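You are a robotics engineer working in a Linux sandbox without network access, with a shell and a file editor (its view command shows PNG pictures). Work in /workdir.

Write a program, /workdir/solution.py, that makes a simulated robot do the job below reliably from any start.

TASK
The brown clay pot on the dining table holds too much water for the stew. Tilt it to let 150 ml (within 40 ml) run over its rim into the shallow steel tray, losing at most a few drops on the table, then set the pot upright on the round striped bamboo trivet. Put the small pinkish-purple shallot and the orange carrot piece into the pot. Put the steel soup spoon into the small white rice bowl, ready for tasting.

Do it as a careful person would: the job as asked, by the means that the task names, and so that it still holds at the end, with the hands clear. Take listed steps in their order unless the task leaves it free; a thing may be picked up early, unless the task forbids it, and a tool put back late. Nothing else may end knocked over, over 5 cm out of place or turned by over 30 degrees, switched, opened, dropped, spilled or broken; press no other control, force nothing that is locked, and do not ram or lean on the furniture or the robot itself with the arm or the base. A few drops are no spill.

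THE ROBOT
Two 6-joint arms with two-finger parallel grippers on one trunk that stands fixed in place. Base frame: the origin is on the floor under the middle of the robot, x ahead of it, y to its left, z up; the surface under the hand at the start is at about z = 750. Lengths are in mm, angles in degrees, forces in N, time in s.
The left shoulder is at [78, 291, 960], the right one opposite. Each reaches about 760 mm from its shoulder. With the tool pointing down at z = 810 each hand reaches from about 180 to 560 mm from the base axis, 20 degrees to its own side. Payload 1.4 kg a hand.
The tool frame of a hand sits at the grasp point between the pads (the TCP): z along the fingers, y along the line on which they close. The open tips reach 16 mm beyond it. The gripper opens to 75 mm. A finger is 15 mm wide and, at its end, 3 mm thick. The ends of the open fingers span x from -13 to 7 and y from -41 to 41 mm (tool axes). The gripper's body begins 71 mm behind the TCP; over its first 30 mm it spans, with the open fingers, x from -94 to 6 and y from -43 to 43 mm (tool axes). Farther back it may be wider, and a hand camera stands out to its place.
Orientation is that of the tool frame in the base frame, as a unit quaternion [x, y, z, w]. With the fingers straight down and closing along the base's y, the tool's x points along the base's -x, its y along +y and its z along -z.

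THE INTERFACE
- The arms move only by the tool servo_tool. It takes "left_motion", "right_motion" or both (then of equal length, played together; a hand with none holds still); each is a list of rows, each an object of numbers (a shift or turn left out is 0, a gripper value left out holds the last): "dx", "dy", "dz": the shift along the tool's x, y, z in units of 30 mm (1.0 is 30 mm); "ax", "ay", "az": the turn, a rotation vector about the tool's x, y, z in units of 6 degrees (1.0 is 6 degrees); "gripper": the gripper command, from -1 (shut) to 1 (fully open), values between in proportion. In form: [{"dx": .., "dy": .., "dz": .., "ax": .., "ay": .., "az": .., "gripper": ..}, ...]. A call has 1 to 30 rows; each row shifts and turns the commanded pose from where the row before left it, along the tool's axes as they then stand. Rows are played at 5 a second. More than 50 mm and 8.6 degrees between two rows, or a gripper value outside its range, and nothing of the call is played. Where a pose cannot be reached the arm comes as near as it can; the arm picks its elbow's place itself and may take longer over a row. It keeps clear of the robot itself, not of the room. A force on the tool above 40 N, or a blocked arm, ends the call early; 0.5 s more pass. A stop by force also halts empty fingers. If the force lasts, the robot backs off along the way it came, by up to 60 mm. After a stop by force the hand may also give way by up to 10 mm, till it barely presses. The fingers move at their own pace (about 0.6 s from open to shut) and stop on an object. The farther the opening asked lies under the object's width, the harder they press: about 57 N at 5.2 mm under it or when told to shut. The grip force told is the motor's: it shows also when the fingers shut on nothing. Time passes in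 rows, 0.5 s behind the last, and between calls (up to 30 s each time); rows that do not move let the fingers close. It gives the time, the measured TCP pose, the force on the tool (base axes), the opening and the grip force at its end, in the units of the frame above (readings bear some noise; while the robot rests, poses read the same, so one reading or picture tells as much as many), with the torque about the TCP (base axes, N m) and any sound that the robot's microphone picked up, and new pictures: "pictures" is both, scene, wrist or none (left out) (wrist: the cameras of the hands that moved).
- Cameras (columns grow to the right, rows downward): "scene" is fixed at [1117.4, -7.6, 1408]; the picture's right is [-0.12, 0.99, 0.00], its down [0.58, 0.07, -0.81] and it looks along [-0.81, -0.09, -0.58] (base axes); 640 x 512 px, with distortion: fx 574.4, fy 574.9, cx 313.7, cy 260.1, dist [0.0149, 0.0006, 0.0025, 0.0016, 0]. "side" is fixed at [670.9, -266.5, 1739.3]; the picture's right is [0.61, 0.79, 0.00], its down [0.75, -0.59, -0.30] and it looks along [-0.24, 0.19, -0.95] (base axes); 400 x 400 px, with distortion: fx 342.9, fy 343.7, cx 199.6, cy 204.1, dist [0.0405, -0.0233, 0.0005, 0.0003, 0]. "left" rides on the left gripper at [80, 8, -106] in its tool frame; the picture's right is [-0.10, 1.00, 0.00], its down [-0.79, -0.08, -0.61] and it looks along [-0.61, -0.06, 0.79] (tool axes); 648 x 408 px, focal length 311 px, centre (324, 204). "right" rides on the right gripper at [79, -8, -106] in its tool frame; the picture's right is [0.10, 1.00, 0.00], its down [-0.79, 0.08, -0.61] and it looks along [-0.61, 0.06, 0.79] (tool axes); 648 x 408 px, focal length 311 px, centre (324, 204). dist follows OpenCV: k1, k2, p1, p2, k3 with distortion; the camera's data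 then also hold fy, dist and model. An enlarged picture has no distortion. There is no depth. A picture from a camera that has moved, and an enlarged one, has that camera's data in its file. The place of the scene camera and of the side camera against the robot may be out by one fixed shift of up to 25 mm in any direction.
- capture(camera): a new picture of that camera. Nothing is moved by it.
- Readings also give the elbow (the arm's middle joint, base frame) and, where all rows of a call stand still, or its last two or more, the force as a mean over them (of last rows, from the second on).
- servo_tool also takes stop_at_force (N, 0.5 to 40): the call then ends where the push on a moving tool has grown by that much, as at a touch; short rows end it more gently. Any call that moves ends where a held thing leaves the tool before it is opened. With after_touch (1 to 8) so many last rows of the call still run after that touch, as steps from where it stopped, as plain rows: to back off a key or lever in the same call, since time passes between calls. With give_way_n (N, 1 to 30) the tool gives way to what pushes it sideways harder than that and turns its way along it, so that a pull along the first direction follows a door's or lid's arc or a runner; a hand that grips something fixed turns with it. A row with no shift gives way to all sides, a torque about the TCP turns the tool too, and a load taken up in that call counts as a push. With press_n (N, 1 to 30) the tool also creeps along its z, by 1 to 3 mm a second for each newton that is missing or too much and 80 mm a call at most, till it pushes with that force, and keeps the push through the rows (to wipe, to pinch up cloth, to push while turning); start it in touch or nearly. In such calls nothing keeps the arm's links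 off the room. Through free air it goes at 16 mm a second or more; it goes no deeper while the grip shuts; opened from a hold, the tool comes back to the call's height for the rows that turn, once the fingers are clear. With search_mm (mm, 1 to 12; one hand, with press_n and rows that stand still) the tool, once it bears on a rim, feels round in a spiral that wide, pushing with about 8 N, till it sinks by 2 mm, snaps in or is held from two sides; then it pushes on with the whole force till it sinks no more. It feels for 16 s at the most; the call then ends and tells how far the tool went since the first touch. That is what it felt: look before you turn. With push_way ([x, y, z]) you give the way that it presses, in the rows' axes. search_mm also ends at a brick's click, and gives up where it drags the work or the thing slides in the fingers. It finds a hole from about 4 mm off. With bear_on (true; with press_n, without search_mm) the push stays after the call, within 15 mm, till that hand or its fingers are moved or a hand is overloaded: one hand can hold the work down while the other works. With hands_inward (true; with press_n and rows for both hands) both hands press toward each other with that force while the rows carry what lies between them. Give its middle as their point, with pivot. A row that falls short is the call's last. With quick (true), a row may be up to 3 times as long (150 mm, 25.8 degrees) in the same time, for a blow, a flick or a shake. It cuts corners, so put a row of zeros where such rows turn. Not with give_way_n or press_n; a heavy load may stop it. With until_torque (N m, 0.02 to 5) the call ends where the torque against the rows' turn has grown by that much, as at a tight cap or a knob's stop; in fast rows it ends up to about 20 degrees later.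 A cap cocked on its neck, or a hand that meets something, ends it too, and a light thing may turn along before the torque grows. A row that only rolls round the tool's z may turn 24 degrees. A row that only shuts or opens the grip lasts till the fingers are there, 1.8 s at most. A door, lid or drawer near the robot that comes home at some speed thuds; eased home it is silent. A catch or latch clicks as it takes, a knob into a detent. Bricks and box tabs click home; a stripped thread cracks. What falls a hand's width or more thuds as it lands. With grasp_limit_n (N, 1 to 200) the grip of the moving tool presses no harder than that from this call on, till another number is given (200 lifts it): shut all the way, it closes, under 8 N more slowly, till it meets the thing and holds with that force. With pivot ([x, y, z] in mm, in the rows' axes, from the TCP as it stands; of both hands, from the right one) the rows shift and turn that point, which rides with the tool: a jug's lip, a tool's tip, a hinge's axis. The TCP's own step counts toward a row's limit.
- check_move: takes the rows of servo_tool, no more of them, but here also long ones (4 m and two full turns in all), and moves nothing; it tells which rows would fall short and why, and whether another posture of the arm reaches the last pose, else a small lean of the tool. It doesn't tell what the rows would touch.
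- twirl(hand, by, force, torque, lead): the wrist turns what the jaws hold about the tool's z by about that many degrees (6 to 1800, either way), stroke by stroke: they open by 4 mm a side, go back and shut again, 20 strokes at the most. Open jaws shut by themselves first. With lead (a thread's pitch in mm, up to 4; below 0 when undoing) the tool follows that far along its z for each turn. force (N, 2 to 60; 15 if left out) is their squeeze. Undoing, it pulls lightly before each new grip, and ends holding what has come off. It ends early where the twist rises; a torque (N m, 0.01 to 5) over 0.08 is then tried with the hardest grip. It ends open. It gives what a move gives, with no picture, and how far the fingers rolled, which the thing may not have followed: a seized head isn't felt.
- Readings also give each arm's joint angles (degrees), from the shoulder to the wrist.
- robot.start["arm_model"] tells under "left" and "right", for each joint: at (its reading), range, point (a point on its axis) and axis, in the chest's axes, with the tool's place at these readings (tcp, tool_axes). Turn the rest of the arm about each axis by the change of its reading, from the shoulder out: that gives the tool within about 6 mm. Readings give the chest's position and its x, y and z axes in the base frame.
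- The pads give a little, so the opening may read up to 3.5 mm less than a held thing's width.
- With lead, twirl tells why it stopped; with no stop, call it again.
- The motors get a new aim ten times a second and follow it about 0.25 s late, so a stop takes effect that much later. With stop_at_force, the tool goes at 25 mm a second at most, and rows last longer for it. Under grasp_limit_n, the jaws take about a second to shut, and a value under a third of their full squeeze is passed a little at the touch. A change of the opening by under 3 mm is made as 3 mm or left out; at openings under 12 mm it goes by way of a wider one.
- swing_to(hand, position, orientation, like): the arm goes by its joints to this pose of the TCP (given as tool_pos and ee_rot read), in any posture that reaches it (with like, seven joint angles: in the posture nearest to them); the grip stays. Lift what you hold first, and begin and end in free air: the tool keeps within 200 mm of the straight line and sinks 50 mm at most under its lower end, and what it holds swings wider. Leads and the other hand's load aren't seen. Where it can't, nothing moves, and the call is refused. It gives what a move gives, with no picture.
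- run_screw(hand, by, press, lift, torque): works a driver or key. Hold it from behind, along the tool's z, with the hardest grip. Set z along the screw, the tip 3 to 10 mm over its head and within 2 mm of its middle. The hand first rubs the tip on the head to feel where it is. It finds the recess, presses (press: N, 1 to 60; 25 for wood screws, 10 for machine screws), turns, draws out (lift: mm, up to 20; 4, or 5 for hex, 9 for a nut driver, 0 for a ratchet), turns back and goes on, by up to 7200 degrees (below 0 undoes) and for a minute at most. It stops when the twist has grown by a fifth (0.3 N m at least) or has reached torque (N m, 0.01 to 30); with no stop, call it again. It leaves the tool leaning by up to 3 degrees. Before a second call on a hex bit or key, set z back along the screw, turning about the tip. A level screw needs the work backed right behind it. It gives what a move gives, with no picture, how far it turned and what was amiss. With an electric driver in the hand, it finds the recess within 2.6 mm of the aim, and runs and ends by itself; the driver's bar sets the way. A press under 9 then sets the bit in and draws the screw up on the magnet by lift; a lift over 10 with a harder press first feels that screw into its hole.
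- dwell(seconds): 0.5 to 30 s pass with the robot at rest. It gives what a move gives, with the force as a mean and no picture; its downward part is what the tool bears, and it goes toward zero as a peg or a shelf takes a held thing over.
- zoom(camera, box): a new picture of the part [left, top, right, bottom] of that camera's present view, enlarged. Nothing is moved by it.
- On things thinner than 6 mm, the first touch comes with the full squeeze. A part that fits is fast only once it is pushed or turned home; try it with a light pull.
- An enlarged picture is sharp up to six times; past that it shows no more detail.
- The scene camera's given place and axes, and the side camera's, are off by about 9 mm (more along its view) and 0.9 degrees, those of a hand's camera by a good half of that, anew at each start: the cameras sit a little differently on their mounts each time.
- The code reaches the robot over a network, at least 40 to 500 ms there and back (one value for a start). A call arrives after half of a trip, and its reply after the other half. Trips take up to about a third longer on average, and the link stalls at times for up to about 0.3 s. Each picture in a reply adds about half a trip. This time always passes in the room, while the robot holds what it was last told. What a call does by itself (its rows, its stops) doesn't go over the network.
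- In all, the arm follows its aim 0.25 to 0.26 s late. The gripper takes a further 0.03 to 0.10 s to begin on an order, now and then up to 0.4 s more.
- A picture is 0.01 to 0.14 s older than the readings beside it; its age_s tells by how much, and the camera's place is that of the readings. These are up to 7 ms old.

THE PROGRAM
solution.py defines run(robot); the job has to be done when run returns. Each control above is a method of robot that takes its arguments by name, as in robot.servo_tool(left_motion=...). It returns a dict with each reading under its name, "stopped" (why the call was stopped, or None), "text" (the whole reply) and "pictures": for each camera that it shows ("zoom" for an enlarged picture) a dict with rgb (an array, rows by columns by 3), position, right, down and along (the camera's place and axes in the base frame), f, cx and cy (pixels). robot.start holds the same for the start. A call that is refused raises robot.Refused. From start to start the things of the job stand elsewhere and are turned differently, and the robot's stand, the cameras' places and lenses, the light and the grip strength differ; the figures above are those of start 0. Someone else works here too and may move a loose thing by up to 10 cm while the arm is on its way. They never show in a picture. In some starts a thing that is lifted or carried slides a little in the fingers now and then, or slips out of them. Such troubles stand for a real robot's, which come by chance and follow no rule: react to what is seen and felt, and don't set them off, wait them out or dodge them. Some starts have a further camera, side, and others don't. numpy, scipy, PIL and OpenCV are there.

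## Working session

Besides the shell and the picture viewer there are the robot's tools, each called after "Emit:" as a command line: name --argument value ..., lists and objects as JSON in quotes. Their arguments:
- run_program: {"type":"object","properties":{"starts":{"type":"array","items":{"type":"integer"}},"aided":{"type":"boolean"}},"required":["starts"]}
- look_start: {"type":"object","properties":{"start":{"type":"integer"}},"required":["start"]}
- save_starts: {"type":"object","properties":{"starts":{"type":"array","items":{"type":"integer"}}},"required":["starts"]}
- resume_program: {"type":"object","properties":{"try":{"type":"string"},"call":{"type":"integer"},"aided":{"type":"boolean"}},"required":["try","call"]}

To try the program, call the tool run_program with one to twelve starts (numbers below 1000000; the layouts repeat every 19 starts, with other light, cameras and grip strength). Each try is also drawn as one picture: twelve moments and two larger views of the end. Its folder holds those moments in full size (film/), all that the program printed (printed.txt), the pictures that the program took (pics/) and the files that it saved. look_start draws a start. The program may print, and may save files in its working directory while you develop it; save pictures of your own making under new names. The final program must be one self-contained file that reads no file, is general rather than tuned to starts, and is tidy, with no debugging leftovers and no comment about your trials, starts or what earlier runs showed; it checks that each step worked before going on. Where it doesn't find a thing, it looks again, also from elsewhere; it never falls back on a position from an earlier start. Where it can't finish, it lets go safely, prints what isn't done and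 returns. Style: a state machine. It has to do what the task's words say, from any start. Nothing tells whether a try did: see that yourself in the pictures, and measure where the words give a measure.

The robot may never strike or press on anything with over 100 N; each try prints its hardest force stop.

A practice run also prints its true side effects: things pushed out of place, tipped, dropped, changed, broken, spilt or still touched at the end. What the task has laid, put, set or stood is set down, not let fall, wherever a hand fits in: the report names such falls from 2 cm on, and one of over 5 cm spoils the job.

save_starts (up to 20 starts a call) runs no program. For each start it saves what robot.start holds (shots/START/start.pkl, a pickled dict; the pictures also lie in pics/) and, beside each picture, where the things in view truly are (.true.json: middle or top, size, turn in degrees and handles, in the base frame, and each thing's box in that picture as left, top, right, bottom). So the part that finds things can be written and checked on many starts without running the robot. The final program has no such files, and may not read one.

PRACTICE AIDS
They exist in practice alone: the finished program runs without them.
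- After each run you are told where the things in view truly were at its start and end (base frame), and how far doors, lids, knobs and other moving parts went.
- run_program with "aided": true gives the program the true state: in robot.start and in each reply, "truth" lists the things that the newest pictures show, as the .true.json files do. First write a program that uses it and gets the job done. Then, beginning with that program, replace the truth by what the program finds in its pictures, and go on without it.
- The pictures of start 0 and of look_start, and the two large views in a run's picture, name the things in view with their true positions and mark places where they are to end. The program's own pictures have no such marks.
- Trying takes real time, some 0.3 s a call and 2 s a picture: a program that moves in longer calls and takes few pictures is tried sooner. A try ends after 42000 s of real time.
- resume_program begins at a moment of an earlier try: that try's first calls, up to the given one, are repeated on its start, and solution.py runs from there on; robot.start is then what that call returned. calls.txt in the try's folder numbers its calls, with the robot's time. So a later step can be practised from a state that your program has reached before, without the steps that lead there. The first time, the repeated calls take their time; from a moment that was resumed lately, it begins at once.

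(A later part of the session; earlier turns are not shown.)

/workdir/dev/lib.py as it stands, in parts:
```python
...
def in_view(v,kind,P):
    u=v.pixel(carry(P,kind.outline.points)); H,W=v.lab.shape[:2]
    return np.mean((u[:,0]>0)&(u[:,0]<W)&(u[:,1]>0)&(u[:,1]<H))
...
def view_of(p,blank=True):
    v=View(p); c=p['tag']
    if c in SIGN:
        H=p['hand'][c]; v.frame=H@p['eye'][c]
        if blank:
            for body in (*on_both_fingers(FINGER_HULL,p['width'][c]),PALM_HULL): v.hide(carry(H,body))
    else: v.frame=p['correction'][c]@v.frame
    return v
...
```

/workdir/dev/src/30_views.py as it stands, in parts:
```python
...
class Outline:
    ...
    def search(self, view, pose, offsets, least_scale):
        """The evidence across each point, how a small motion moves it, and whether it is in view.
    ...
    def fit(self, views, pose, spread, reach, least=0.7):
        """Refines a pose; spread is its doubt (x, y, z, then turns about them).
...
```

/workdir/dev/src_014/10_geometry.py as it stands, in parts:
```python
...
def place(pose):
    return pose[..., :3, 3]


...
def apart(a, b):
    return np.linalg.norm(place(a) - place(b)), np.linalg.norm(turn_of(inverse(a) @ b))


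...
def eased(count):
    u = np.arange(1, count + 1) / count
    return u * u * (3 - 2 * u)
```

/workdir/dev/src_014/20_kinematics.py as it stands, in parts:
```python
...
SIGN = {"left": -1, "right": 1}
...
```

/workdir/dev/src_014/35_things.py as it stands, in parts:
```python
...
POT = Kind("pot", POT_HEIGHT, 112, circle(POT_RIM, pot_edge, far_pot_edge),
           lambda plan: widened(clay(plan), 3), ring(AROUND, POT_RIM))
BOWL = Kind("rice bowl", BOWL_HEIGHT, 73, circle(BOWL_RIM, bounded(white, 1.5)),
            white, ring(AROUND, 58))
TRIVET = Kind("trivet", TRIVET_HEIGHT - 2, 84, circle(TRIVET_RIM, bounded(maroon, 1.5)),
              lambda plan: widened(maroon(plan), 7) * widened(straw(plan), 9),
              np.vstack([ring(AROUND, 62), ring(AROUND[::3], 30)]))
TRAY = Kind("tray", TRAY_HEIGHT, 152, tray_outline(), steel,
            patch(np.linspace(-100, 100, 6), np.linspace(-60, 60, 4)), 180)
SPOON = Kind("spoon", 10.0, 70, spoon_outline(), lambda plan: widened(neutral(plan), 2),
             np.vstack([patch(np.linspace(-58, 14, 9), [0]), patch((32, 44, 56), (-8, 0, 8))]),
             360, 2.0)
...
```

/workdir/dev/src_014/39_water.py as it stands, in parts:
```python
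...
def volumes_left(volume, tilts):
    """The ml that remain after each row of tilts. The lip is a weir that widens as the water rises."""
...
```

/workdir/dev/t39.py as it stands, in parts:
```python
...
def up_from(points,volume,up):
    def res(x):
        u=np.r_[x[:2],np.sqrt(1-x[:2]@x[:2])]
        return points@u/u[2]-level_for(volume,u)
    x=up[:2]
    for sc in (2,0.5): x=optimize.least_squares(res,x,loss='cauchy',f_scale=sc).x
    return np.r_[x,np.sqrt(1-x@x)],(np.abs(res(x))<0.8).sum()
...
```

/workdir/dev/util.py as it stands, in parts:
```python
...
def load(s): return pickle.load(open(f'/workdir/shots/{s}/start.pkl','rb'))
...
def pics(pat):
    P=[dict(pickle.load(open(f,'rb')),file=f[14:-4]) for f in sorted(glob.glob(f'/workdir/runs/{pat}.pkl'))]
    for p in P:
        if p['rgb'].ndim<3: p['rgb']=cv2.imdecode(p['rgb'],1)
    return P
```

```bash
cd /workdir/dev; sed -n 381,720p src/60_job.py
```

```text
    def tilt_now(self):
        return np.degrees(np.arcsin((self.arm.hand @ self.hold)[:3, 2] @ ring(self.direction)))

    def tilt_through(self, tilts):
        """Tilts the pot over the tray, mending in the first rows what its pose is off."""
        tray, pot = self.things[TRAY], self.arm.hand @ self.hold
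        start = pouring(tray, self.direction, self.lip, self.tilt_now())
        mend = inverse(start) @ blend(pot, start, np.r_[eased(6), np.ones(len(tilts) - 6)])
        waters = volumes_left(self.full - self.poured, tilts)
        self.poured = self.full - waters[-1]
        self.move_pot(pouring(tray, self.direction, self.lip, tilts) @ mend, waters=waters, touching=True)

    def tilt_to(self, tilt):
        now = self.tilt_now()
        self.tilt_through(now + (tilt - now) * eased(max(8, int(abs(tilt - now) / 1.4))))

    def pour(self):
        water, tray = self.full - self.poured, self.things[TRAY]
        self.meant = WANTED_ML - self.poured
        for margin in (7.0, 3.5):
            self.tilt_to(brim_tilt(water) - margin)
            self.watch_pot()
        self.confirm(TRAY)
        if span(tray, self.things[TRAY]) > 15:
            raise Trouble("the tray has been moved")
        tilts = pour_tilts(self.tilt_now(), water, water - self.meant)
        note('tilts', tilts[0], tilts.max())  #DEV
        self.tilt_through(tilts)
        self.robot.dwell(seconds=2.5)
        self.watch_pot()  #DEV
        self.tilt_to(0.0)
        return self.check_pour

    def check_pour(self):
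        self.robot.dwell(seconds=1.0)
        before, self.marks = self.marks, self.watch_pot()
        seen = losses(before, self.marks)
        note('losses', seen, self.poured)  #DEV
        if len(seen) > 1 and self.poured - self.meant + max(seen) < LEAST_ML - 15:
            self.poured += max(seen) - self.meant
            raise Trouble(f"only {self.poured:.0f} ml have been poured")
        return self.finish_step()

    def set_pot_down(self, goal):
        start = self.arm.hand @ self.hold
        self.move_pot(blend(start, raised(goal, -3), np.r_[eased(11), np.ones(4)]),
                      np.r_[np.ones(9), 1 - eased(6)], touching=True)
        self.things[POT] = goal
        self.let_go(RIM_OPENING)

    def stand_pot(self):
        def goal_at():
            pots, grip = on_trivet(self.things[TRIVET]), inverse(self.hold)
            merits = (stand_merits(self.arm, pots, grip, without(self.things, TRIVET))
                      - 0.001 * self.arm.effort(pots @ grip))
            note('stand', merits.max())  #DEV
            return raised(pots[np.argmax(merits)], CARRY_HEIGHT - TRIVET_HEIGHT) if merits.max() > FEASIBLE else None

        self.glance(BOWL)
        goal = self.carry_over(TRIVET, goal_at)
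        if goal is None:
            return self.pass_pot
        self.set_pot_down(raised(goal, TRIVET_HEIGHT - CARRY_HEIGHT))
        return self.check_pot

    def rest_pot(self, taker):
        self.glance(SPOON)
        goal = plan_pot_rest(self.arm, taker, inverse(self.hold), self.things, self.cleared)
        self.carry_pot(raised(goal, CARRY_HEIGHT))
        self.set_pot_down(goal)

    def pass_pot(self):
        """Stands the pot on the table, to be taken again with a grip or a hand that reaches."""
        self.rest_pot(self.other_arm() if self.todo[0] == STAND else self.arm)
        self.passes += 1
        if self.passes > 1:
            raise Trouble("the pot had to be set down again")
        return self.next_step()

    def check_pot(self):
        view = self.sight(POT)
        pot = self.things[POT]
        self.confirm(TRIVET)
        note('off centre', span(pot, self.things[TRIVET]))  #DEV
        if min(span(pot, on_trivet(self.things[TRIVET])[0]) + 8, span(pot, self.things[TRIVET])) > 19:
            raise Trouble("the pot does not stand on the middle of the trivet")
        marks = {"hand": view and water_seen(view, pot)}
        found = self.pot_from_room(pot, [8, 8, 1.5, 0.3, 0.3, 0], 16)
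        if found:
            marks[found[0]] = water_seen(*found[1:])
        seen = losses(self.first_marks, marks)
        note('water after', marks, seen)  #DEV
        if seen and max(seen) < LEAST_ML - 4 and self.todo[1:2] == [ADD_SHALLOT]:
            self.poured = np.mean(seen)
            self.todo.insert(0, POUR)
            raise Trouble(f"only {self.poured:.0f} ml have been poured")
        print(f"About {np.mean(seen or [self.poured]):.0f} ml have been poured.")
        return self.finish_step()

    # The food ----------------------------------------------------------------

    def note_food(self, view):
        """Renews the places of the pieces of food that a view shows whole in the bowl."""
        bowl, eye = self.things[BOWL], place(view.frame)
        for food in FOODS.values():
            for pose in food.sightings(view, bowl[2, 3] + BOWL_INSIDE[0, 1])[::-1]:
                share = (bowl[2, 3] - pose[2, 3]) / (eye[2] - pose[2, 3])
                over_rim = shift(place(pose) + share * (eye - place(pose)))
                if span(pose, bowl) < BOWL_RIM - 12 and span(over_rim, bowl) < BOWL_RIM - 0.6 * food.width:
                    self.items[food] = pose
        note('foods', {f.name: place(p) for f, p in self.items.items()})  #DEV

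    def in_pot(self, food, view):
        """Tells whether a view shows a piece of food in the pot, and notes its place."""
        pot = self.things[POT]
        poses = [pose for pose in food.sightings(view, pot[2, 3] + POT_FLOOR) if span(pose, pot) < POT_INSIDE]
        note('in pot', [place(p) - place(pot) for p in poses])  #DEV
        if poses:
            self.items[food] = poses[0]
        return bool(poses)

    def on_table(self, food, view, near, within):
        """Tells whether a view shows a piece of food on the table near a place, and notes where."""
        poses = [pose for pose in food.sightings(view, TABLE) if span(pose, near) < within
                 and all(span(pose, self.things[kind]) > 55 for kind in (POT, BOWL))]
        if poses:
            self.items[food] = min(poses, key=lambda pose: span(pose, near))
        return bool(poses)

    def look_into(self, kind):
        """A steep view from the hand into the bowl or the pot."""
        for _ in range(3):
            aimed = self.things[kind]
            if not self.visit(place(aimed) - 40 * UP, 115.0):
                break
            view = self.sight(kind)
            if view is not None and span(aimed, self.things[kind]) < 30:
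                return view
        raise Trouble(f"no hand can look into the {kind.name}")

    def spot_food(self):
        food = FOODS[self.todo[0]]
        self.glance(BOWL)
        view = self.look_into(BOWL)
        self.items = {other: pose for other, pose in without(self.items, food).items()
                      if span(pose, self.things[POT]) < POT_RIM}
        self.note_food(view)
        return self.pick_food if food in self.items else self.seek_food

    def seek_food(self):
        """Looks for a piece of food that has left the bowl: in the pot, then on the table."""
        food, bowl = FOODS[self.todo[0]], self.things[BOWL]
        if self.in_pot(food, self.look_into(POT)):
            return self.finish_step()
        self.make_way()
        for camera in self.cameras:
            if self.on_table(food, camera.view(), bowl, 450) and self.visit(place(self.items[food]), 130.0):
                if self.on_table(food, self.arm.view(), self.items[food], 60):
                    return self.pick_food
        for spot in self.vantages(place(bowl)):
            if self.on_table(food, self.arm.view(), shift(spot), 170):
                return self.pick_food
        raise Trouble(f"the {food.name} is not to be seen")

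    def pick_food(self):
        food = FOODS[self.todo[0]]

        def goal_at():
            goal, worth = plan_food_grip(self.arm, food, self.items, self.things)
            note('food grip', worth, 180 - tilt_of(goal))  #DEV
            if worth < FEASIBLE:
                raise Trouble(f"there is no room to grip the {food.name}")
            return goal

        def look():
            bowl = self.things[BOWL]
            if span(self.items[food], bowl) > BOWL_RIM - 12:
                view = self.arm.view()
                return view if self.on_table(food, view, self.items[food], 120) else None
            view = self.sight(BOWL)
            if span(bowl, self.things[BOWL]) > 15:
                raise Trouble("the rice bowl has been moved")
            self.items.update({other: slide(bowl, self.things[BOWL]) @ pose for other, pose in self.items.items()
                               if span(pose, bowl) < BOWL_RIM})
            if view is not None:
                self.note_food(view)
            return view

        if plan_food_grip(self.arm, food, self.items, self.things)[1] < FEASIBLE:
            self.use(self.other_arm())
        self.descend(self.hover(goal_at, look, opening=food_opening(food))[0])
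        self.close_on(food, FOOD_GRIP)
        self.arm.line(backed(self.arm.hand))
        self.check_grip()
        return self.next_step()

    def drop_food(self):
        food = self.held

        def goal_at():
            self.check_grip()
            goal, worth = plan_food_drop(self.arm, food, self.items, self.things)
            if worth < FEASIBLE:
                raise Trouble("the pot is out of reach")
            return goal

        self.descend(self.hover(goal_at, lambda: self.sight(POT))[0])
        self.check_grip()
        self.let_go(food_opening(food))
        return self.check_food

    def check_food(self):
        food, view = FOODS[self.todo[0]], self.sight(POT)
        if not (view and self.in_pot(food, view) or self.in_pot(food, self.look_into(POT))):
            raise Trouble(f"the {food.name} is not to be seen in the pot")
        return self.finish_step()

    # The spoon ---------------------------------------------------------------

    def take_spoon(self):
        if self.spoon_yaw is not None and not self.glance(SPOON) and self.shows_spoon(self.look_into(BOWL)):
            return self.finish_step()
        self.find(SPOON)
        planned = self.things[SPOON]
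        arm, grip = plan_spoon_grip(self.arms, self.things)
        self.use(arm)

        def goal_at():
            if np.any(np.greater(apart(self.things[SPOON], planned), (50, 20))):
                raise Trouble("the spoon is not where it was")
            return self.things[SPOON] @ grip

        self.descend(self.hover(goal_at, lambda: self.sight(SPOON), opening=SPOON_OPENING)[0])
        self.hold = inverse(grip)
        self.close_on(SPOON, SPOON_GRIP)
        del self.things[SPOON]
        arm.line(backed(arm.hand))
        self.check_grip()
        return self.next_step()

    def lay_spoon(self):
        grip = inverse(self.hold)
        if plan_spoon_lay(self.arm, grip, self.things)[1] < FEASIBLE:
            return self.pass_spoon

        def goal_at():
            self.check_grip()
            spoon, worth = plan_spoon_lay(self.arm, grip, self.things)
            if worth < FEASIBLE:
                raise Trouble("the rice bowl is out of reach")
            self.spoon_yaw = yaw_of(spoon)
            return spoon @ grip

        self.descend(self.hover(goal_at, lambda: self.sight(BOWL))[0])
        self.check_grip()
        self.let_go(SPOON_OPENING)
        return self.check_spoon

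    def rest_spoon(self, taker):
        grip = inverse(self.hold)
        spoon = plan_spoon_rest(self.arm, taker, grip, self.things, self.cleared)
        self.arm.travel(backed(spoon @ grip))
        self.descend(spoon @ grip)
        self.things[SPOON] = spoon
        self.let_go(SPOON_OPENING)

    def pass_spoon(self):
        """Lays the spoon on the table for the other hand to take."""
        self.rest_spoon(self.other_arm())
        self.use(self.other_arm())
        return self.next_step()

    def shows_spoon(self, view):
        """Tells whether a view shows the spoon in the bowl."""
        spoons = spoon_in_bowl(self.things[BOWL], self.spoon_yaw + np.array([0, -15, 15, -30, 30]))
        note('spoon in bowl', view and SPOON_EDGES.fit([view], spoons[0], [6, 6, 4, 4, 4, 8], 14, least=0.5)[1])  #DEV
        return view is not None and any(SPOON_EDGES.fit([view], spoon, [6, 6, 4, 4, 4, 8], 14, least=0.5)[1] > 0.62
                                        for spoon in spoons)

    def check_spoon(self):
        if not (self.shows_spoon(self.sight(BOWL)) or self.shows_spoon(self.look_into(BOWL))):
            raise Trouble("the spoon is not to be seen in the rice bowl")
        return self.finish_step()

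    # Endings -----------------------------------------------------------------

    def recover(self):
        if self.held is not None:
            self.arm.grip(0)
            self.check_grip()
            if self.held is POT and tilt_of(self.arm.hand @ self.hold) > 8:
                self.tilt_to(0.0)
        elif self.arm.hand[2, 3] < TABLE + 75:
            self.let_go(max(self.arm.width + 10, RIM_OPENING))
        return self.next_step()

    def review(self):
        """Clears the hands away and sees that the pot still stands on the trivet."""
        self.make_way()
        if self.glance(POT) and span(self.things[POT], self.things[TRIVET]) > 35:
            self.todo.append(STAND)
            raise Trouble("the pot has left the trivet")
        return None

    def give_up(self):
        if self.held is POT:
            self.rest_pot(self.arm)
        elif self.held is SPOON:
            self.rest_spoon(self.arm)
        elif self.held is not None:
            self.visit(self.cleared * [1, 1, 0] + UP * TABLE, 110.0)
        return self.put_down_here

    def put_down_here(self):
        """Lowers what is still held until it stands, lets go and clears the hands away."""
        arm = self.arm
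        if self.held is not None:
            bottom = (arm.hand @ self.hold)[2, 3] - POT_HEIGHT if self.held is POT else arm.hand[2, 3] - 22
            arm.lower(bottom - TABLE)
            self.let_go(arm.width + 20)
        elif arm.hand[2, 3] < TABLE + 75:
            self.let_go(max(arm.width + 10, RIM_OPENING))
        self.make_way()
        return None


def run(robot):
    Job(robot).run()
```

```bash
cd /workdir/dev; cat lib.py ed.py util.py build.py devhead.py; cat t37.py t39.py t40.py
```

```text
import glob as _g
from util import *
np.set_printoptions(precision=2,suppress=True,linewidth=170)
for _f in sorted(_g.glob('/workdir/dev/src/*.py')): exec(compile(open(_f).read(),_f,'exec'))
def dots(img,view,X,col=(0,255,0),s=1,r=1):
    for u in view.pixel(X).reshape(-1,2):
        if np.isfinite(u).all() and abs(u).max()<5000: cv2.circle(img,tuple(np.round((u+0.5)*s-0.5).astype(int).tolist()),r,col,-1)
    return img
def tr(p,n):
    for t in p.get('truth') or []:
        if t['name']==n: return t
KINDS={'clay pot':POT,'rice bowl':BOWL,'bamboo trivet':TRIVET,'steel tray':TRAY,'soup spoon':SPOON}
def true_pose(t,kind): return shift(t['centre'][:2]+[TABLE+kind.height])@spin('z',t['yaw'])
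def in_view(v,kind,P):
    u=v.pixel(carry(P,kind.outline.points)); H,W=v.lab.shape[:2]
    return np.mean((u[:,0]>0)&(u[:,0]<W)&(u[:,1]>0)&(u[:,1]<H))
def hand_view(picture, read, hand, mount, width):
    """A hand camera's picture, placed by the hand's true pose, with the fingers blanked."""
    view = View(picture)
    view.frame = hand @ mount @ inverse(read) @ view.frame
    for body in (*on_both_fingers(FINGER_HULL, width), PALM_HULL):
        view.hide(carry(hand, body))
    return view

def note(*a): pass
def view_of(p,blank=True):
    v=View(p); c=p['tag']
    if c in SIGN:
        H=p['hand'][c]; v.frame=H@p['eye'][c]
        if blank:
            for body in (*on_both_fingers(FINGER_HULL,p['width'][c]),PALM_HULL): v.hide(carry(H,body))
    else: v.frame=p['correction'][c]@v.frame
    return v
def small(p,w=420): return cv2.resize(p['rgb'],(w,int(w*p['rgb'].shape[0]/p['rgb'].shape[1])),interpolation=cv2.INTER_AREA)
def sub(f,a,b,n=1):
    s=open('/workdir/dev/src/'+f).read(); assert s.count(a)>=1,(f,a); assert n is None or s.count(a)==n,(f,a,s.count(a)); open('/workdir/dev/src/'+f,'w').write(s.replace(a,b))
def between(f,a,b,new):
    s=open('/workdir/dev/src/'+f).read(); i=s.index(a); j=s.index(b,i); open('/workdir/dev/src/'+f,'w').write(s[:i]+new+s[j:])
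import pickle, json, numpy as np, cv2, glob, os
def load(s): return pickle.load(open(f'/workdir/shots/{s}/start.pkl','rb'))
def truth(s):
    T={}
    for f in glob.glob(f'/workdir/shots/{s}/pics/*.true.json'):
        for t in json.load(open(f))['things']: T[t['name']]=t
    return T
def montage(ims, cols, path, scale=1.0, labels=None):
    ims=[np.ascontiguousarray(i) for i in ims]
    if scale!=1: ims=[cv2.resize(i,None,fx=scale,fy=scale,interpolation=cv2.INTER_AREA if scale<1 else cv2.INTER_CUBIC) for i in ims]
    h=max(i.shape[0] for i in ims); w=max(i.shape[1] for i in ims)
    rows=(len(ims)+cols-1)//cols
    M=np.zeros((rows*h,cols*w,3),np.uint8)
    for k,i in enumerate(ims):
        if i.ndim==2: i=np.dstack([i]*3)
        r,c=divmod(k,cols); M[r*h:r*h+i.shape[0],c*w:c*w+i.shape[1]]=i
        if labels is not None:
            cv2.putText(M,str(labels[k]),(c*w+4,r*h+16),cv2.FONT_HERSHEY_SIMPLEX,0.55,(0,0,0),3)
            cv2.putText(M,str(labels[k]),(c*w+4,r*h+16),cv2.FONT_HERSHEY_SIMPLEX,0.55,(0,255,0),1)
    cv2.imwrite(path,M[:,:,::-1])
def recs(run,pat='*'):
    return [dict(pickle.load(open(f,'rb')),file=os.path.basename(f)) for f in sorted(glob.glob(f'/workdir/runs/{run}*/p[0-9]*{pat}*.pkl'))]
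def pics(pat):
    P=[dict(pickle.load(open(f,'rb')),file=f[14:-4]) for f in sorted(glob.glob(f'/workdir/runs/{pat}.pkl'))]
    for p in P:
        if p['rgb'].ndim<3: p['rgb']=cv2.imdecode(p['rgb'],1)
    return P
import sys,glob,re
parts=[open(f).read().strip('\n') for f in sorted(glob.glob('/workdir/dev/src/*.py'))]
s='\n\n\n'.join(parts)+'\n'
if sys.argv[1]=='final':
    s=''.join(l for l in s.splitlines(True) if '#DEV' not in l)
else:
    s+=open('/workdir/dev/devhead.py').read()
    for f in sys.argv[2:]: s+='\n'+open('/workdir/dev/'+f).read()
compile(s,'solution.py','exec'); open('/workdir/solution.py','w').write(s); print(len(s.splitlines()),'lines')


import pickle, time
np.set_printoptions(precision=1,suppress=True,linewidth=200)
TRUTH={}; LOG=[]; NOW=[0.0,0]; JOB=[None]
def note(*a):
    f=lambda x: f'{x:.2f}' if isinstance(x,(float,np.floating)) else ('['+' '.join(map(f,x))+']' if isinstance(x,(list,tuple)) else str(x))
    line=f'{NOW[0]:.1f} #{NOW[1]} '+' '.join(map(f,a)); LOG.append(line)
    with open('log.txt','a') as o: o.write(line+'\n')
class Spy:
    def __init__(s,r): s.r=r; s.start=r.start; s.Refused=r.Refused
    def __getattr__(s,name):
        def call(**kw):
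            o=getattr(s.r,name)(**kw); NOW[1]+=1; NOW[0]=o.get('time_s',NOW[0]); j=JOB[0]
            if o.get('truth'): TRUTH.update({t['name']:t for t in o['truth']})
            if o.get('stopped'): note('STOPPED',o['stopped'],o['text'][:300])
            if name=='servo_tool':
                sd='left' if 'left_motion' in kw else 'right'
                note('   .',sd,np.array(o[sd+'_tool_pos']),'F',np.array(o[sd+'_wrist_force']),'w',o[sd+'_width'],o[sd+'_grip_force'],[l for l in o['text'].split('\n') if l and not l.startswith(('left','right','chest','time'))] or '')
            for k,p in (o.get('pictures') or {}).items():
                cam=kw.get('camera',k)
                d=dict(p,tag=cam,truth=o.get('truth'),hand={a.side:a.hand for a in j.arms},eye={a.side:a.eye for a in j.arms},width={a.side:a.width for a in j.arms},
                       hold=j.hold,held=j.held and j.held.name,side=j.arm.side,things={k_.name:v for k_,v in j.things.items()},correction={c.name:c.correction for c in j.cameras},t=NOW[0])
                d['rgb']=cv2.imencode('.png',p['rgb'])[1]
                pickle.dump(d,open(f'p{NOW[1]:03d}_{"z" if k=="zoom" else ""}{cam}.pkl','wb'))
                if o.get('truth'): note('      truth',[(t['name'][:9],t['centre'],t['yaw'],t.get('tilt')) for t in o['truth'] if t['name'] in WATCH])
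            return o
        return call
WATCH=()
def run(robot):
    job=Job(Spy(robot)); JOB[0]=job
    setup(job,robot)
    job.run()
def setup(job,robot): pass
from lib import *
import time,sys
for d in sorted(glob.glob('/workdir/runs/01[024]_*')):
    run=d.split('/')[-1]; out=[]
    P=[p for p in pics(run+'/p0*t') if p['held']=='pot']
    t=time.time()
    for p in P[:7]:
        v=view_of(p); H=p['hand'][p['tag']]; pot0=H@P[0]['hold'] if len(out)<5 else H@p['hold']
        pot,s=POT.outline.fit([v],pot0,[6,6,6,4,4,4],14,least=0.4)
        rel=inverse(H)@pot
        out.append(f'{s:.2f} {place(rel)[1]:.0f} {place(rel)[2]:.1f} {np.degrees(rel[1,2]):.1f} {np.degrees(np.arcsin(rel[0,2])):.1f}')
    print(run[4:],' | '.join(out[:5]),f'{(time.time()-t)/max(len(out),1):.2f}s')
from lib import *
import pickle
rows=pickle.load(open('rows.pkl','rb'))
def up_from(points,volume,up):
    def res(x):
        u=np.r_[x[:2],np.sqrt(1-x[:2]@x[:2])]
        return points@u/u[2]-level_for(volume,u)
    x=up[:2]
    for sc in (2,0.5): x=optimize.least_squares(res,x,loss='cauchy',f_scale=sc).x
    return np.r_[x,np.sqrt(1-x@x)],(np.abs(res(x))<0.8).sum()
last=None
for r in rows:
    if r['n'] not in (1,3): continue
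    pot=r['H']@r['hold']; g=place(inverse(r['hold'])); lip=-unit(g*[1,1,0]); side=np.cross(UP,lip)
    f=lambda u:'%5.1f %4.1f'%(-np.degrees(np.arcsin(u@lip)),np.degrees(np.arcsin(u@side)))
    o=f"h{r['s']:.2f} z{r['hold'][2,3]:.0f} arm {f(pot[2,:3])}"
    if 'scene' in r: o+=f" sc {f(r['scene'][0][2,:3])} ({r['scene'][1]:.2f})"
    if len(r['line'])>10:
        u,n=up_from(r['line'],490,pot[2,:3]); o+=f" wat {f(u)} ({n}/{len(r['line'])})"
    if r['n']==1: print('\n'+r['run'][9:],o,end=' || ')
    else: print(o,end='')
from lib import *
import pickle,re
exec(open('t39.py').read().split('last=None')[0].split('import pickle')[1])
for r in rows:
    if r['n']!=3: continue
    log=open(f"/workdir/runs/{r['run']}/log.txt").read()
    t0,pk=map(float,re.search(r' tilts (\S+) (\S+)',log).groups()); d=float(re.findall(r'direction (\S+)',log[:log.index(' tilts ')])[-1])
    mv=re.search(r' tilts .*?moved (\w+) \d+ short \[(.*?)\].*?q \[(.*?)\]',log,re.S); q=np.array(mv.group(3).split(),float); sh=np.array(mv.group(2).split(),float)
    a=re.search(r"water after \{'hand': np.float64\((.*?)\), 'scene': np.float64\((.*?)\)",log); left=(float(a.group(1))-11+float(a.group(2)))/2
    pot=r['H']@r['hold']; lip=-unit(place(inverse(r['hold']))*[1,1,0])
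    u,n=up_from(r['line'],490,pot[2,:3]); tw=np.degrees(np.arccos(u[2])); ts=tilt_of(r['scene'][0]); ss=r['scene'][1]
    def pred(dt):
        T=np.r_[t0+(pk-t0)*eased(10),np.full(3,pk),pk+(t0-pk)*eased(8)]+dt
        return volumes_left(484,T)[-1]
    H=tool_at('right',q); P=H@r['hold']; ax=np.cross(UP,ring(d))
    H2=shift(place(P))@turn(14*ax)@shift(-place(P))@H; dq=joints_for('right',H2)-q
    w=(9.3,carry(r['hold'],[0,0,-35.]))
    print(r['run'][9:],f'dir {d:3.0f} t0 {t0:.1f} wat {tw-t0:+.1f} sc {ts-t0:+.1f} ({ss:.2f}) over: raw {pred(0)-left:+3.0f} wat {pred(tw-t0)-left:+3.0f} sc {pred(ts-t0)-left:+3.0f}  q',q.astype(int),'dq',dq.round().astype(int),'sag',sag('right',q,*w)[3:].round(1),sag('right',q+dq,*w)[3:].round(1))
```

```bash
cd /workdir/dev; cat t38.py; python3 t39.py; echo; python3 t40.py
```

```text
from lib import *
import pickle
def hold_fit(p,hold):
    v=view_of(p); v.frame=p['eye'][p['tag']]
    start=hold.copy(); start[1,3]=np.copysign(70,start[1,3])
    return (v,)+POT.outline.fit([v],start,[6,0.6,6,4,4,4],14,least=0.4)
rows=[]
for d in sorted(glob.glob('/workdir/runs/01[024]_*')):
    run=d.split('/')[-1]
    A=[p for p in pics(run+'/p0[2-6]*') if p['held']=='pot']
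    hold=None; n=0
    for i,p in enumerate(A):
        if p['tag'] not in SIGN: continue
        if hold is None: hold=p['hold']
        v,h,s=hold_fit(p,hold)
        if s>0.55: hold=h
        H=p['hand'][p['tag']]; pot=H@hold
        r=dict(run=run,n=n,s=s,hold=hold,H=H,line=waterline(v,hold),file=p['file']); n+=1
        for q in A[i+1:i+3]:
            if q['tag'] in SIGN or '_z' not in q['file']: break
            z=view_of(q); seen,ss=POT.outline.fit([z],pot,[6,6,6,2.5,2.5,2.5],16)
            r[q['tag']]=(seen,ss,q['file'])
        rows.append(r)
        if n>=6: break
pickle.dump(rows,open('rows.pkl','wb'))

381 h1.00 z-8 arm   4.1 -1.1 sc   2.5 -2.7 (0.73) wat   3.7 -1.1 (59/60) || h0.85 z-9 arm  18.3 -0.9 sc  15.3 -1.1 (0.61) wat  14.5 -0.3 (57/57)
382 h1.00 z-14 arm   3.1  0.8 sc  -2.7 -1.4 (0.23) wat   2.7 -3.1 (61/61) || h0.76 z-14 arm  17.4  1.5 sc  15.0  1.3 (0.28) wat  14.7  0.5 (55/55)
383 h0.94 z-10 arm   0.3  0.2 sc   0.5 -0.0 (0.62) wat   1.5 -1.8 (60/61) || h0.82 z-12 arm  15.5  0.9 sc  15.5  1.3 (0.51) wat  15.1  0.0 (51/51)
385 h1.00 z-12 arm   0.9  0.3 sc   1.1 -0.7 (0.66) wat   2.2  0.3 (61/61) || h0.98 z-13 arm  15.3 -0.5 sc  15.1 -0.5 (0.50) wat  14.8 -1.0 (53/53)
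387 h0.90 z-16 arm   0.2  0.1 sc   0.8 -3.3 (0.66) wat   0.2 -0.8 (58/58) || h0.90 z-18 arm  15.8 -2.0 sc  16.1 -1.3 (0.83) wat  15.2 -3.0 (52/52)
388 h1.00 z-11 arm   0.6  0.2 sc   1.1  0.6 (0.50) wat   1.7 -0.6 (61/61) || h0.94 z-13 arm  15.6  0.5 sc  15.7  0.7 (0.34) wat  15.0 -0.2 (56/56)
392 h1.00 z-9 arm   0.4 -0.0 sc   1.1  0.9 (0.83) wat   2.5  0.8 (68/69) || h1.00 z-10 arm  16.0  1.6 sc  15.9  1.8 (0.75) wat  15.7  1.4 (64/65)
395 h0.94 z-18 arm   1.0 -0.1 sc   2.1 -0.5 (0.35) wat   2.0 -2.8 (52/52) || h0.83 z-20 arm  15.9  0.7 sc  16.9  1.3 (0.38) wat  16.1  0.5 (47/47)
401 h0.92 z-11 arm  -0.2  0.2 sc  -0.2  0.6 (0.82) wat  -0.2  0.9 (53/53) || h0.73 z-13 arm  15.2  2.3 sc  15.2  2.3 (0.80) wat  14.6  2.4 (49/49)
402 h1.00 z-14 arm   0.3  0.1 sc   0.2 -0.2 (0.65) wat   2.2 -0.9 (61/63) || h0.94 z-16 arm  16.0  0.9 sc  15.9  1.2 (0.53) wat  15.8  0.5 (58/60)
404 h1.00 z-12 arm   0.9  0.3 sc   0.5 -0.7 (0.71) wat   1.2 -0.1 (60/61) || h0.79 z-13 arm  15.3 -1.6 sc  14.5 -1.3 (0.53) wat  14.6 -1.9 (50/52)
405 h1.00 z-11 arm   0.6  0.3 sc  -0.3  0.5 (0.86) wat   0.5  1.9 (61/61) || h1.00 z-11 arm  15.4 -1.2 sc  15.4 -1.9 (0.84) wat  15.4 -1.4 (55/55)
406 h0.90 z-14 arm   3.4  1.4 sc   1.2 -0.2 (0.86) wat   1.4  2.2 (60/60) || h0.96 z-16 arm  18.4  2.1 sc  14.2  1.3 (0.85) wat  14.6  2.0 (49/49)
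413 h0.98 z-7 arm   0.6 -0.9 sc   0.8 -1.4 (0.75) wat   0.5 -0.3 (65/67) || h0.76 z-7 arm  16.0 -0.7 sc  15.7 -0.9 (0.66) wat  15.3 -0.6 (52/52)
414 h1.00 z-15 arm   1.9 -0.0 sc   1.3 -2.4 (0.86) wat   1.5 -1.9 (64/64) || h1.00 z-14 arm  17.1  0.5 sc  17.1 -0.2 (0.82) wat  16.8  2.3 (63/63)
415 h1.00 z-3 arm   3.6 -1.4 sc   2.3 -3.1 (0.28) wat   2.4 -3.9 (62/67) || h0.62 z-3 arm  17.0 -4.2 sc  15.3 -7.0 (0.31) wat  13.7 -3.9 (37/42)
418 h0.96 z-11 arm   0.9  0.1 sc   2.5  0.8 (0.38) wat   3.1 -0.1 (53/53) || h0.90 z-12 arm  15.8  1.3 sc  16.6  1.4 (0.42) wat  16.1  1.6 (48/49)
419 h0.85 z-9 arm   1.3 -0.1 sc   0.9 -0.4 (0.87) wat   1.3  0.8 (51/51) || h0.65 z-10 arm  15.0 -1.7 sc  14.9 -1.8 (0.62) wat  14.4 -1.6 (44/47)
422 h1.00 z-11 arm   1.0 -0.2 sc   0.8 -1.8 (0.88) wat   1.4 -0.3 (60/60) || h1.00 z-13 arm  16.4  0.2 sc  16.0 -0.6 (0.82) wat  15.9 -0.2 (54/54)
426 h1.00 z-10 arm   4.6  0.5 sc   6.6 -1.2 (0.37) wat   7.6 -0.8 (53/56) || h0.92 z-10 arm  15.9 -0.2 sc  18.4 -2.1 (0.39) wat  16.6 -2.0 (55/55)
427 h1.00 z-12 arm   2.3  0.2 sc   5.1  0.7 (0.25) wat   5.0  2.3 (60/60) || h0.88 z-11 arm  17.7  1.0 sc  16.2  0.8 (0.28) wat  17.4  1.4 (50/50)
428 h0.94 z-13 arm   1.0  0.2 sc   0.8 -0.9 (0.78) wat   0.5 -1.1 (52/52) || h0.83 z-14 arm  15.8 -1.2 sc  15.2 -1.4 (0.67) wat  14.9 -0.7 (48/48)
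430 h0.87 z-13 arm   3.6 -1.6 sc   1.8  1.4 (0.70) wat   2.2  1.6 (54/54) || h0.85 z-14 arm  19.3 -1.0 sc  15.0  0.3 (0.36) wat  16.1  0.9 (54/54)
431 h1.00 z-2 arm   0.3 -0.5 sc   1.1 -2.0 (0.48) wat   1.1 -1.9 (63/65) || h0.94 z-3 arm  15.0 -2.6 sc  15.1 -3.6 (0.39) wat  14.8 -3.1 (48/48)
433 h0.90 z-21 arm  -1.0  0.5 sc  -1.3  0.7 (0.72) wat   0.4  1.9 (55/55) || h0.92 z-21 arm  12.2  0.0 sc  12.0 -0.1 (0.84) wat  13.1  1.4 (55/55)
435 h0.96 z-15 arm   0.4  0.2 sc  -0.1 -0.9 (0.84) wat   1.8 -0.4 (62/68) || h0.84 z-16 arm  15.6 -1.1 sc  15.3 -1.5 (0.78) wat  15.2 -0.3 (55/57)
436 h0.87 z-15 arm   1.5  0.1 sc   0.9 -1.3 (0.79) wat   1.1 -1.9 (49/49) || h0.75 z-14 arm  15.7  2.3 sc  15.7  2.6 (0.72) wat  15.6  2.3 (40/40)
381 dir 110 t0 16.0 wat -1.5 sc -0.7 (0.61) over: raw  -4 wat +24 sc  +8  q [  5  42  84  19  96 -19] dq [ 5 -3  5 -6 14 -4] sag [ 5.   1.2 -1.1] [ 5.8 -1.  -0.4]
382 dir 150 t0 16.2 wat -1.5 sc -1.2 (0.28) over: raw -10 wat +18 sc +11  q [ -7  40  88  22  61 -59] dq [  2  -9  16 -19   6  -2] sag [ 2.2  3.4 -1.6] [ 5.3  2.1 -0.7]
383 dir 290 t0 16.0 wat -0.9 sc -0.5 (0.51) over: raw  +5 wat +21 sc +14  q [ 23  27 105  26  80   7] dq [ -6   0   0   1 -15   0] sag [ 2.7 -1.4  0.7] [2.7 1.2 0.1]
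385 dir 150 t0 15.3 wat -0.4 sc -0.2 (0.50) over: raw  -1 wat  +6 sc  +2  q [ -6  39  86  37  79 -65] dq [  2 -10  18 -20   6   0] sag [ 0.2  1.  -0.5] [ 3.4 -0.   0.1]
387 dir 310 t0 16.0 wat -0.5 sc +0.2 (0.83) over: raw +10 wat +18 sc  +7  q [ 11  35  97  20  65 -20] dq [ -4   5 -10  12 -13   1] sag [ 5.  -0.1  1.4] [3.2 2.1 0.4]
388 dir 210 t0 15.7 wat -0.7 sc -0.0 (0.34) over: raw  +8 wat +21 sc  +8  q [ 12  36  91  33 106  71] dq [ -2 -10  18 -21  -5   0] sag [ 0.8 -1.3  0.6] [ 4.1 -0.4 -0.1]
392 dir 300 t0 16.3 wat -0.6 sc -0.3 (0.75) over: raw  +3 wat +14 sc  +9  q [ 12  36  93  32  71 -13] dq [ -5   4  -8  10 -14  -1] sag [ 3.3 -0.5  0.8] [1.9 2.  0.2]
395 dir 250 t0 16.2 wat -0.1 sc +0.8 (0.38) over: raw -10 wat  -7 sc -24  q [  6  28 105  18  86  30] dq [ -5  -4   7  -9 -14   2] sag [ 3.2 -1.1  0.7] [4.5 1.  0.1]
401 dir 310 t0 15.6 wat -0.8 sc -0.3 (0.80) over: raw  -0 wat +14 sc  +5  q [ 18  18 119  26  68 -17] dq [ -6   5  -8  11 -14  -4] sag [ 3.3 -0.1  0.8] [1.6 2.4 0.2]
402 dir 290 t0 16.4 wat -0.6 sc -0.4 (0.53) over: raw  +7 wat +17 sc +14  q [ 23  27 108  23  79   6] dq [ -6   0   0   1 -15   0] sag [ 2.6 -1.3  0.7] [2.6 1.3 0.1]
404 dir 140 t0 15.6 wat -0.9 sc -1.0 (0.53) over: raw  -3 wat +12 sc +15  q [ -8  37  91  34  82 -58] dq [  3  -9  15 -18   8   0] sag [ 0.3  1.2 -0.5] [ 3.2 -0.2  0.1]
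405 dir  50 t0 15.8 wat -0.3 sc -0.2 (0.84) over: raw  +9 wat +15 sc +13  q [-16  15 122  28 108  20] dq [ 6  5 -8 12 13  4] sag [ 2.9  0.8 -0.8] [ 1.1 -1.6 -0.2]
406 dir  60 t0 15.6 wat -0.9 sc -1.3 (0.85) over: raw +11 wat +26 sc +34  q [ -1  34  98  21 116  18] dq [  4   5 -10  12  13  -1] sag [ 4.9 -0.2 -1.3] [ 3.  -2.4 -0.4]
413 dir 100 t0 16.4 wat -1.1 sc -0.6 (0.66) over: raw  -1 wat +18 sc  +9  q [ -5   6 134   8  95 -19] dq [ 8 -2  3 -3 16 -1] sag [ 4.3  1.4 -1. ] [ 5.  -1.1 -0.3]
414 dir  70 t0 17.4 wat -0.5 sc -0.4 (0.82) over: raw +20 wat +29 sc +27  q [-21  18 119   9 101 -10] dq [ 7  0 -1  0 15 -3] sag [ 4.8  0.9 -1.1] [ 4.7 -1.4 -0.2]
415 dir 150 t0 15.2 wat -1.0 sc +1.7 (0.31) over: raw -15 wat  +3 sc -45  q [ -9  41  85  24  60 -61] dq [  2  -9  17 -20   5  -2] sag [ 2.7  4.  -1.6] [ 5.8  2.7 -0.9]
418 dir 210 t0 16.1 wat +0.0 sc +0.5 (0.42) over: raw +19 wat +19 sc  +9  q [  8  36  91  31 105  67] dq [ -2 -10  17 -20  -6   1] sag [ 1.2 -1.6  0.7] [ 4.5 -0.6  0.1]
419 dir 110 t0 15.6 wat -1.2 sc -0.6 (0.62) over: raw  -3 wat +18 sc  +8  q [  5  48  71  36  98 -20] dq [ 5 -3  6 -6 14 -2] sag [ 3.   1.1 -0.7] [ 3.8 -1.3 -0.1]
422 dir 100 t0 16.4 wat -0.5 sc -0.4 (0.82) over: raw  +5 wat +13 sc +12  q [ -7  29 102  24  99 -20] dq [ 6 -3  4 -6 15 -1] sag [ 2.6  0.7 -0.5] [ 3.4 -1.6  0.2]
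426 dir 180 t0 16.4 wat +0.3 sc +2.1 (0.39) over: raw +34 wat +29 sc  -3  q [ -2  38  86  39  63 -92] dq [  0 -11  20 -23  -1   0] sag [ 0.8  1.9 -0.7] [4.3 1.8 0.1]
427 dir 250 t0 16.7 wat +0.7 sc -0.5 (0.28) over: raw +31 wat +19 sc +39  q [ 26  29 109   6 106  44] dq [ -4  -6  11 -14 -10   3] sag [ 3.9 -2.6  1.4] [ 6.3 -0.9  0.5]
428 dir 100 t0 16.0 wat -1.2 sc -0.8 (0.67) over: raw  +4 wat +24 sc +17  q [  2  11 128  15 103 -12] dq [ 8 -1  1 -1 16  1] sag [ 3.4  0.7 -0.7] [ 3.5 -1.8 -0.1]
430 dir 300 t0 18.3 wat -2.2 sc -3.3 (0.36) over: raw -29 wat +10 sc +30  q [ 12  34  96  28  69 -13] dq [ -5   4  -7   9 -14  -1] sag [ 3.5 -0.3  0.9] [2.2 2.1 0.1]
431 dir 140 t0 16.0 wat -0.9 sc -0.5 (0.39) over: raw  -5 wat +11 sc  +3  q [ -2  42  80  34  80 -52] dq [  4  -9  17 -18  10  -1] sag [ 1.7  1.7 -0.7] [4.5 0.  0. ]
433 dir  70 t0 15.9 wat -2.7 sc -3.9 (0.84) over: raw -10 wat +38 sc +60  q [-22  15 127   3 101  -9] dq [ 7  0  0  0 15 -3] sag [ 5.3  1.1 -1.3] [ 5.2 -1.1 -0.6]
435 dir 130 t0 15.8 wat -0.6 sc -0.5 (0.78) over: raw  +8 wat +20 sc +18  q [-10  35  94  26  85 -51] dq [  4  -7  14 -17  10  -1] sag [ 1.8  1.2 -0.5] [ 4.4 -0.4  0.1]
436 dir 230 t0 16.4 wat -0.6 sc -0.4 (0.72) over: raw -16 wat  -6 sc  -9  q [10 35 93 24 93 54] dq [ -4  -7  14 -17 -10   2] sag [ 2.7 -0.9  0.4] [ 5.3  0.7 -0.2]
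```

```bash
cd /workdir/dev; cat > t41.py <<'EOF'
from lib import *
import sys,time,types
old={}
for f in sorted(glob.glob('/workdir/dev/src_014/*.py')): exec(compile(open(f).read(),f,'exec'),old)
old['note']=note
OK={k.name:(k,old[n]) for n,k in dict(POT=POT,BOWL=BOWL,TRAY=TRAY,TRIVET=TRIVET,SPOON=SPOON).items()}
from collections import defaultdict
R=defaultdict(list)
for d in sorted(glob.glob('/workdir/runs/014_*'))[int(sys.argv[1])::2]:
    run=d.split('/')[-1]
    for p in pics(run+'/p[0-9]*'):
        if p['held']=='pot': continue
        z='_z' in p['file']
        if not z and p['tag'] not in SIGN: continue
        v=view_of(p)
        for name,pose in p['things'].items():
            k,ko=OK[name]
            if in_view(v,k,pose)<(0.95 if z else 0.7): continue
            if not z and np.linalg.norm(place(v.frame)-place(pose))>300: continue
            spread=[10,10,4,.5,.5,4 if k.period else 0] if z else [12,12,3,.3,.3,4] if k is SPOON else [15,15,15,4,4,4 if k.period else 0]
            a,sa=k.outline.fit([v],pose,spread,16); b,sb=ko.outline.fit([v],pose,spread,16)
            if max(sa,sb)>0.55: R[name,'z'+p['tag'] if z else 'hand'].append((sa,sb,*apart(a,b),p['file']))
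pickle.dump(dict(R),open(f'/tmp/r{sys.argv[1]}.pkl','wb'))
EOF
(OMP_NUM_THREADS=1 python3 t41.py 0 & OMP_NUM_THREADS=1 python3 t41.py 1; wait); python3 - <<'EOF'
import pickle,numpy as np
A=pickle.load(open('/tmp/r0.pkl','rb')); B=pickle.load(open('/tmp/r1.pkl','rb'))
for k in sorted({*A,*B}):
    r=A.get(k,[])+B.get(k,[]); a=np.array([x[:4] for x in r])
    print(k,len(r),'new',np.percentile(a[:,0],[5,25,50]).round(2),'old',np.percentile(a[:,1],[5,25,50]).round(2),'d',np.percentile(a[:,2],[50,90,100]).round(1),np.percentile(a[:,3],[50,90,100]).round(1))
    for x in r:
        if x[0]<x[1]-0.12 and x[0]<0.75: print('    worse',np.round(x[:4],2),x[4])
EOF
```

```text
('pot', 'hand') 84 new [0.7  0.9  0.97] old [0.68 0.89 0.97] d [0.1 0.4 4.7] [0.1 0.6 1.9]
('pot', 'zscene') 90 new [0.74 0.83 0.87] old [0.74 0.84 0.88] d [0.1 0.4 1. ] [0.  0.1 1. ]
('pot', 'zside') 1 new [0.78 0.78 0.78] old [0.78 0.78 0.78] d [23. 23. 23.] [1.4 1.4 1.4]
('rice bowl', 'hand') 69 new [0.83 0.93 0.97] old [0.83 0.93 0.97] d [0.  0.1 0.5] [0.  0.1 0.2]
('rice bowl', 'zscene') 52 new [0.92 0.94 0.95] old [0.92 0.94 0.94] d [0.  0.1 0.1] [0. 0. 0.]
('spoon', 'hand') 24 new [0.8  0.94 0.98] old [0.81 0.94 0.98] d [0.2 1.1 1.4] [0.1 0.3 0.5]
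('spoon', 'zscene') 23 new [0.67 0.85 0.96] old [0.67 0.83 0.96] d [0.5 1.7 2.4] [0.1 0.3 1.6]
('spoon', 'zside') 1 new [1. 1. 1.] old [1. 1. 1.] d [0. 0. 0.] [0. 0. 0.]
('tray', 'zscene') 1 new [0.93 0.93 0.93] old [0.94 0.94 0.94] d [0.1 0.1 0.1] [0. 0. 0.]
('trivet', 'hand') 12 new [0.58 0.66 0.81] old [0.67 0.71 0.81] d [ 0.4  3.1 18.5] [ 0.4  3.1 12.7]
    worse [ 0.53  0.72 18.5  12.69] 014_start422/p100_left
('trivet', 'zscene') 4 new [0.56 0.56 0.57] old [0.56 0.56 0.56] d [0.4 0.6 0.7] [0.1 0.2 0.2]
```

```bash
cd /workdir/dev; cat > t42.py <<'EOF'
from lib import *
import pickle,re
exec(open('t39.py').read().split('last=None')[0].split('import pickle')[1])
D=[]
for r in rows:
    if r['n']!=3 or '433' in r['run']: continue
    log=open(f"/workdir/runs/{r['run']}/log.txt").read()
    t0,pk=map(float,re.search(r' tilts (\S+) (\S+)',log).groups())
    a=re.search(r"water after \{'hand': np.float64\((.*?)\), 'scene': np.float64\((.*?)\)",log); h1,s1=float(a.group(1)),float(a.group(2))
    w=re.search(r" water (\{.*\})",log).group(1); w=eval(w)
    full=np.mean([x for k,x in w.items() if x and k!='side'])
    pot=r['H']@r['hold']
    u,n=up_from(r['line'],full,pot[2,:3]); tw=np.degrees(np.arccos(u[2]))
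    T=np.r_[t0+(pk-t0)*eased(10),np.full(3,pk),pk+(t0-pk)*eased(8)]+tw-t0
    D.append((r['run'][9:],full,T,w,h1,s1))
    print(r['run'][9:],{k:x and round(x) for k,x in w.items()},round(h1),round(s1),'loss',round(w['hand']-h1) if w['hand'] else None,round(w['scene']-s1),'model',round(full-volumes_left(full,T)[-1]))
for W in (1.8,2.5,3,3.5,4,5):
    WEIR_FLOW=W
    e=np.array([(490-(h1+s1)/2)-(full-volumes_left(full,T)[-1]) for _,full,T,w,h1,s1 in D]); print(W,e.mean().round(1),e.std().round(1),e.min().round(),e.max().round())
EOF
python3 t42.py
```

```text
381 {'scene': 485, 'side': 449, 'hand': 500} 359 351 loss 141 134 model 116
382 {'scene': 486, 'side': 477, 'hand': 498} 371 354 loss 127 131 model 115
383 {'scene': 485, 'side': None, 'hand': 495} 354 340 loss 141 145 model 127
385 {'scene': 486, 'side': None, 'hand': 500} 363 345 loss 137 141 model 135
387 {'scene': 487, 'side': None, 'hand': 498} 357 331 loss 141 156 model 134
388 {'scene': 485, 'side': None, 'hand': 488} 354 334 loss 135 151 model 129
392 {'scene': 484, 'side': 471, 'hand': 495} 353 342 loss 141 142 model 133
395 {'scene': 481, 'side': None, 'hand': 494} 366 351 loss 129 130 model 143
401 {'scene': 484, 'side': 817, 'hand': 492} 343 337 loss 149 148 model 140
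402 {'scene': 485, 'side': None, 'hand': 495} 343 324 loss 152 161 model 144
404 {'scene': 485, 'side': 470, 'hand': 495} 349 337 loss 147 148 model 140
405 {'scene': 483, 'side': 492, 'hand': 496} 333 326 loss 163 157 model 150
406 {'scene': 485, 'side': 473, 'hand': 486} 338 319 loss 147 166 model 138
413 {'scene': 487, 'side': 478, 'hand': 488} 348 338 loss 141 149 model 133
414 {'scene': 483, 'side': 547, 'hand': 497} 334 302 loss 163 181 model 148
415 {'scene': 485, 'side': 464, 'hand': 494} 362 349 loss 132 136 model 137
418 {'scene': 480, 'side': 843, 'hand': 487} 320 313 loss 167 167 model 157
419 {'scene': 486, 'side': 474, 'hand': 488} 349 338 loss 139 147 model 132
422 {'scene': 481, 'side': 475, 'hand': 498} 340 323 loss 158 158 model 150
426 {'scene': 484, 'side': None, 'hand': 501} 321 289 loss 179 195 model 162
427 {'scene': 462, 'side': 451, 'hand': 499} 302 274 loss 197 188 model 184
428 {'scene': 484, 'side': 478, 'hand': 495} 346 324 loss 148 160 model 135
430 {'scene': 484, 'side': 471, 'hand': 491} 371 366 loss 121 118 model 115
431 {'scene': 483, 'side': None, 'hand': 494} 351 336 loss 143 147 model 140
435 {'scene': 481, 'side': 482, 'hand': 490} 336 320 loss 155 161 model 147
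436 {'scene': 482, 'side': 495, 'hand': 491} 353 354 loss 138 128 model 145
1.8 11.4 8.8 -11.0 24.0
2.5 11.4 8.8 -11.0 24.0
3 11.4 8.8 -11.0 24.0
3.5 11.4 8.8 -11.0 24.0
4 11.4 8.8 -11.0 24.0
5 11.4 8.8 -11.0 24.0
```

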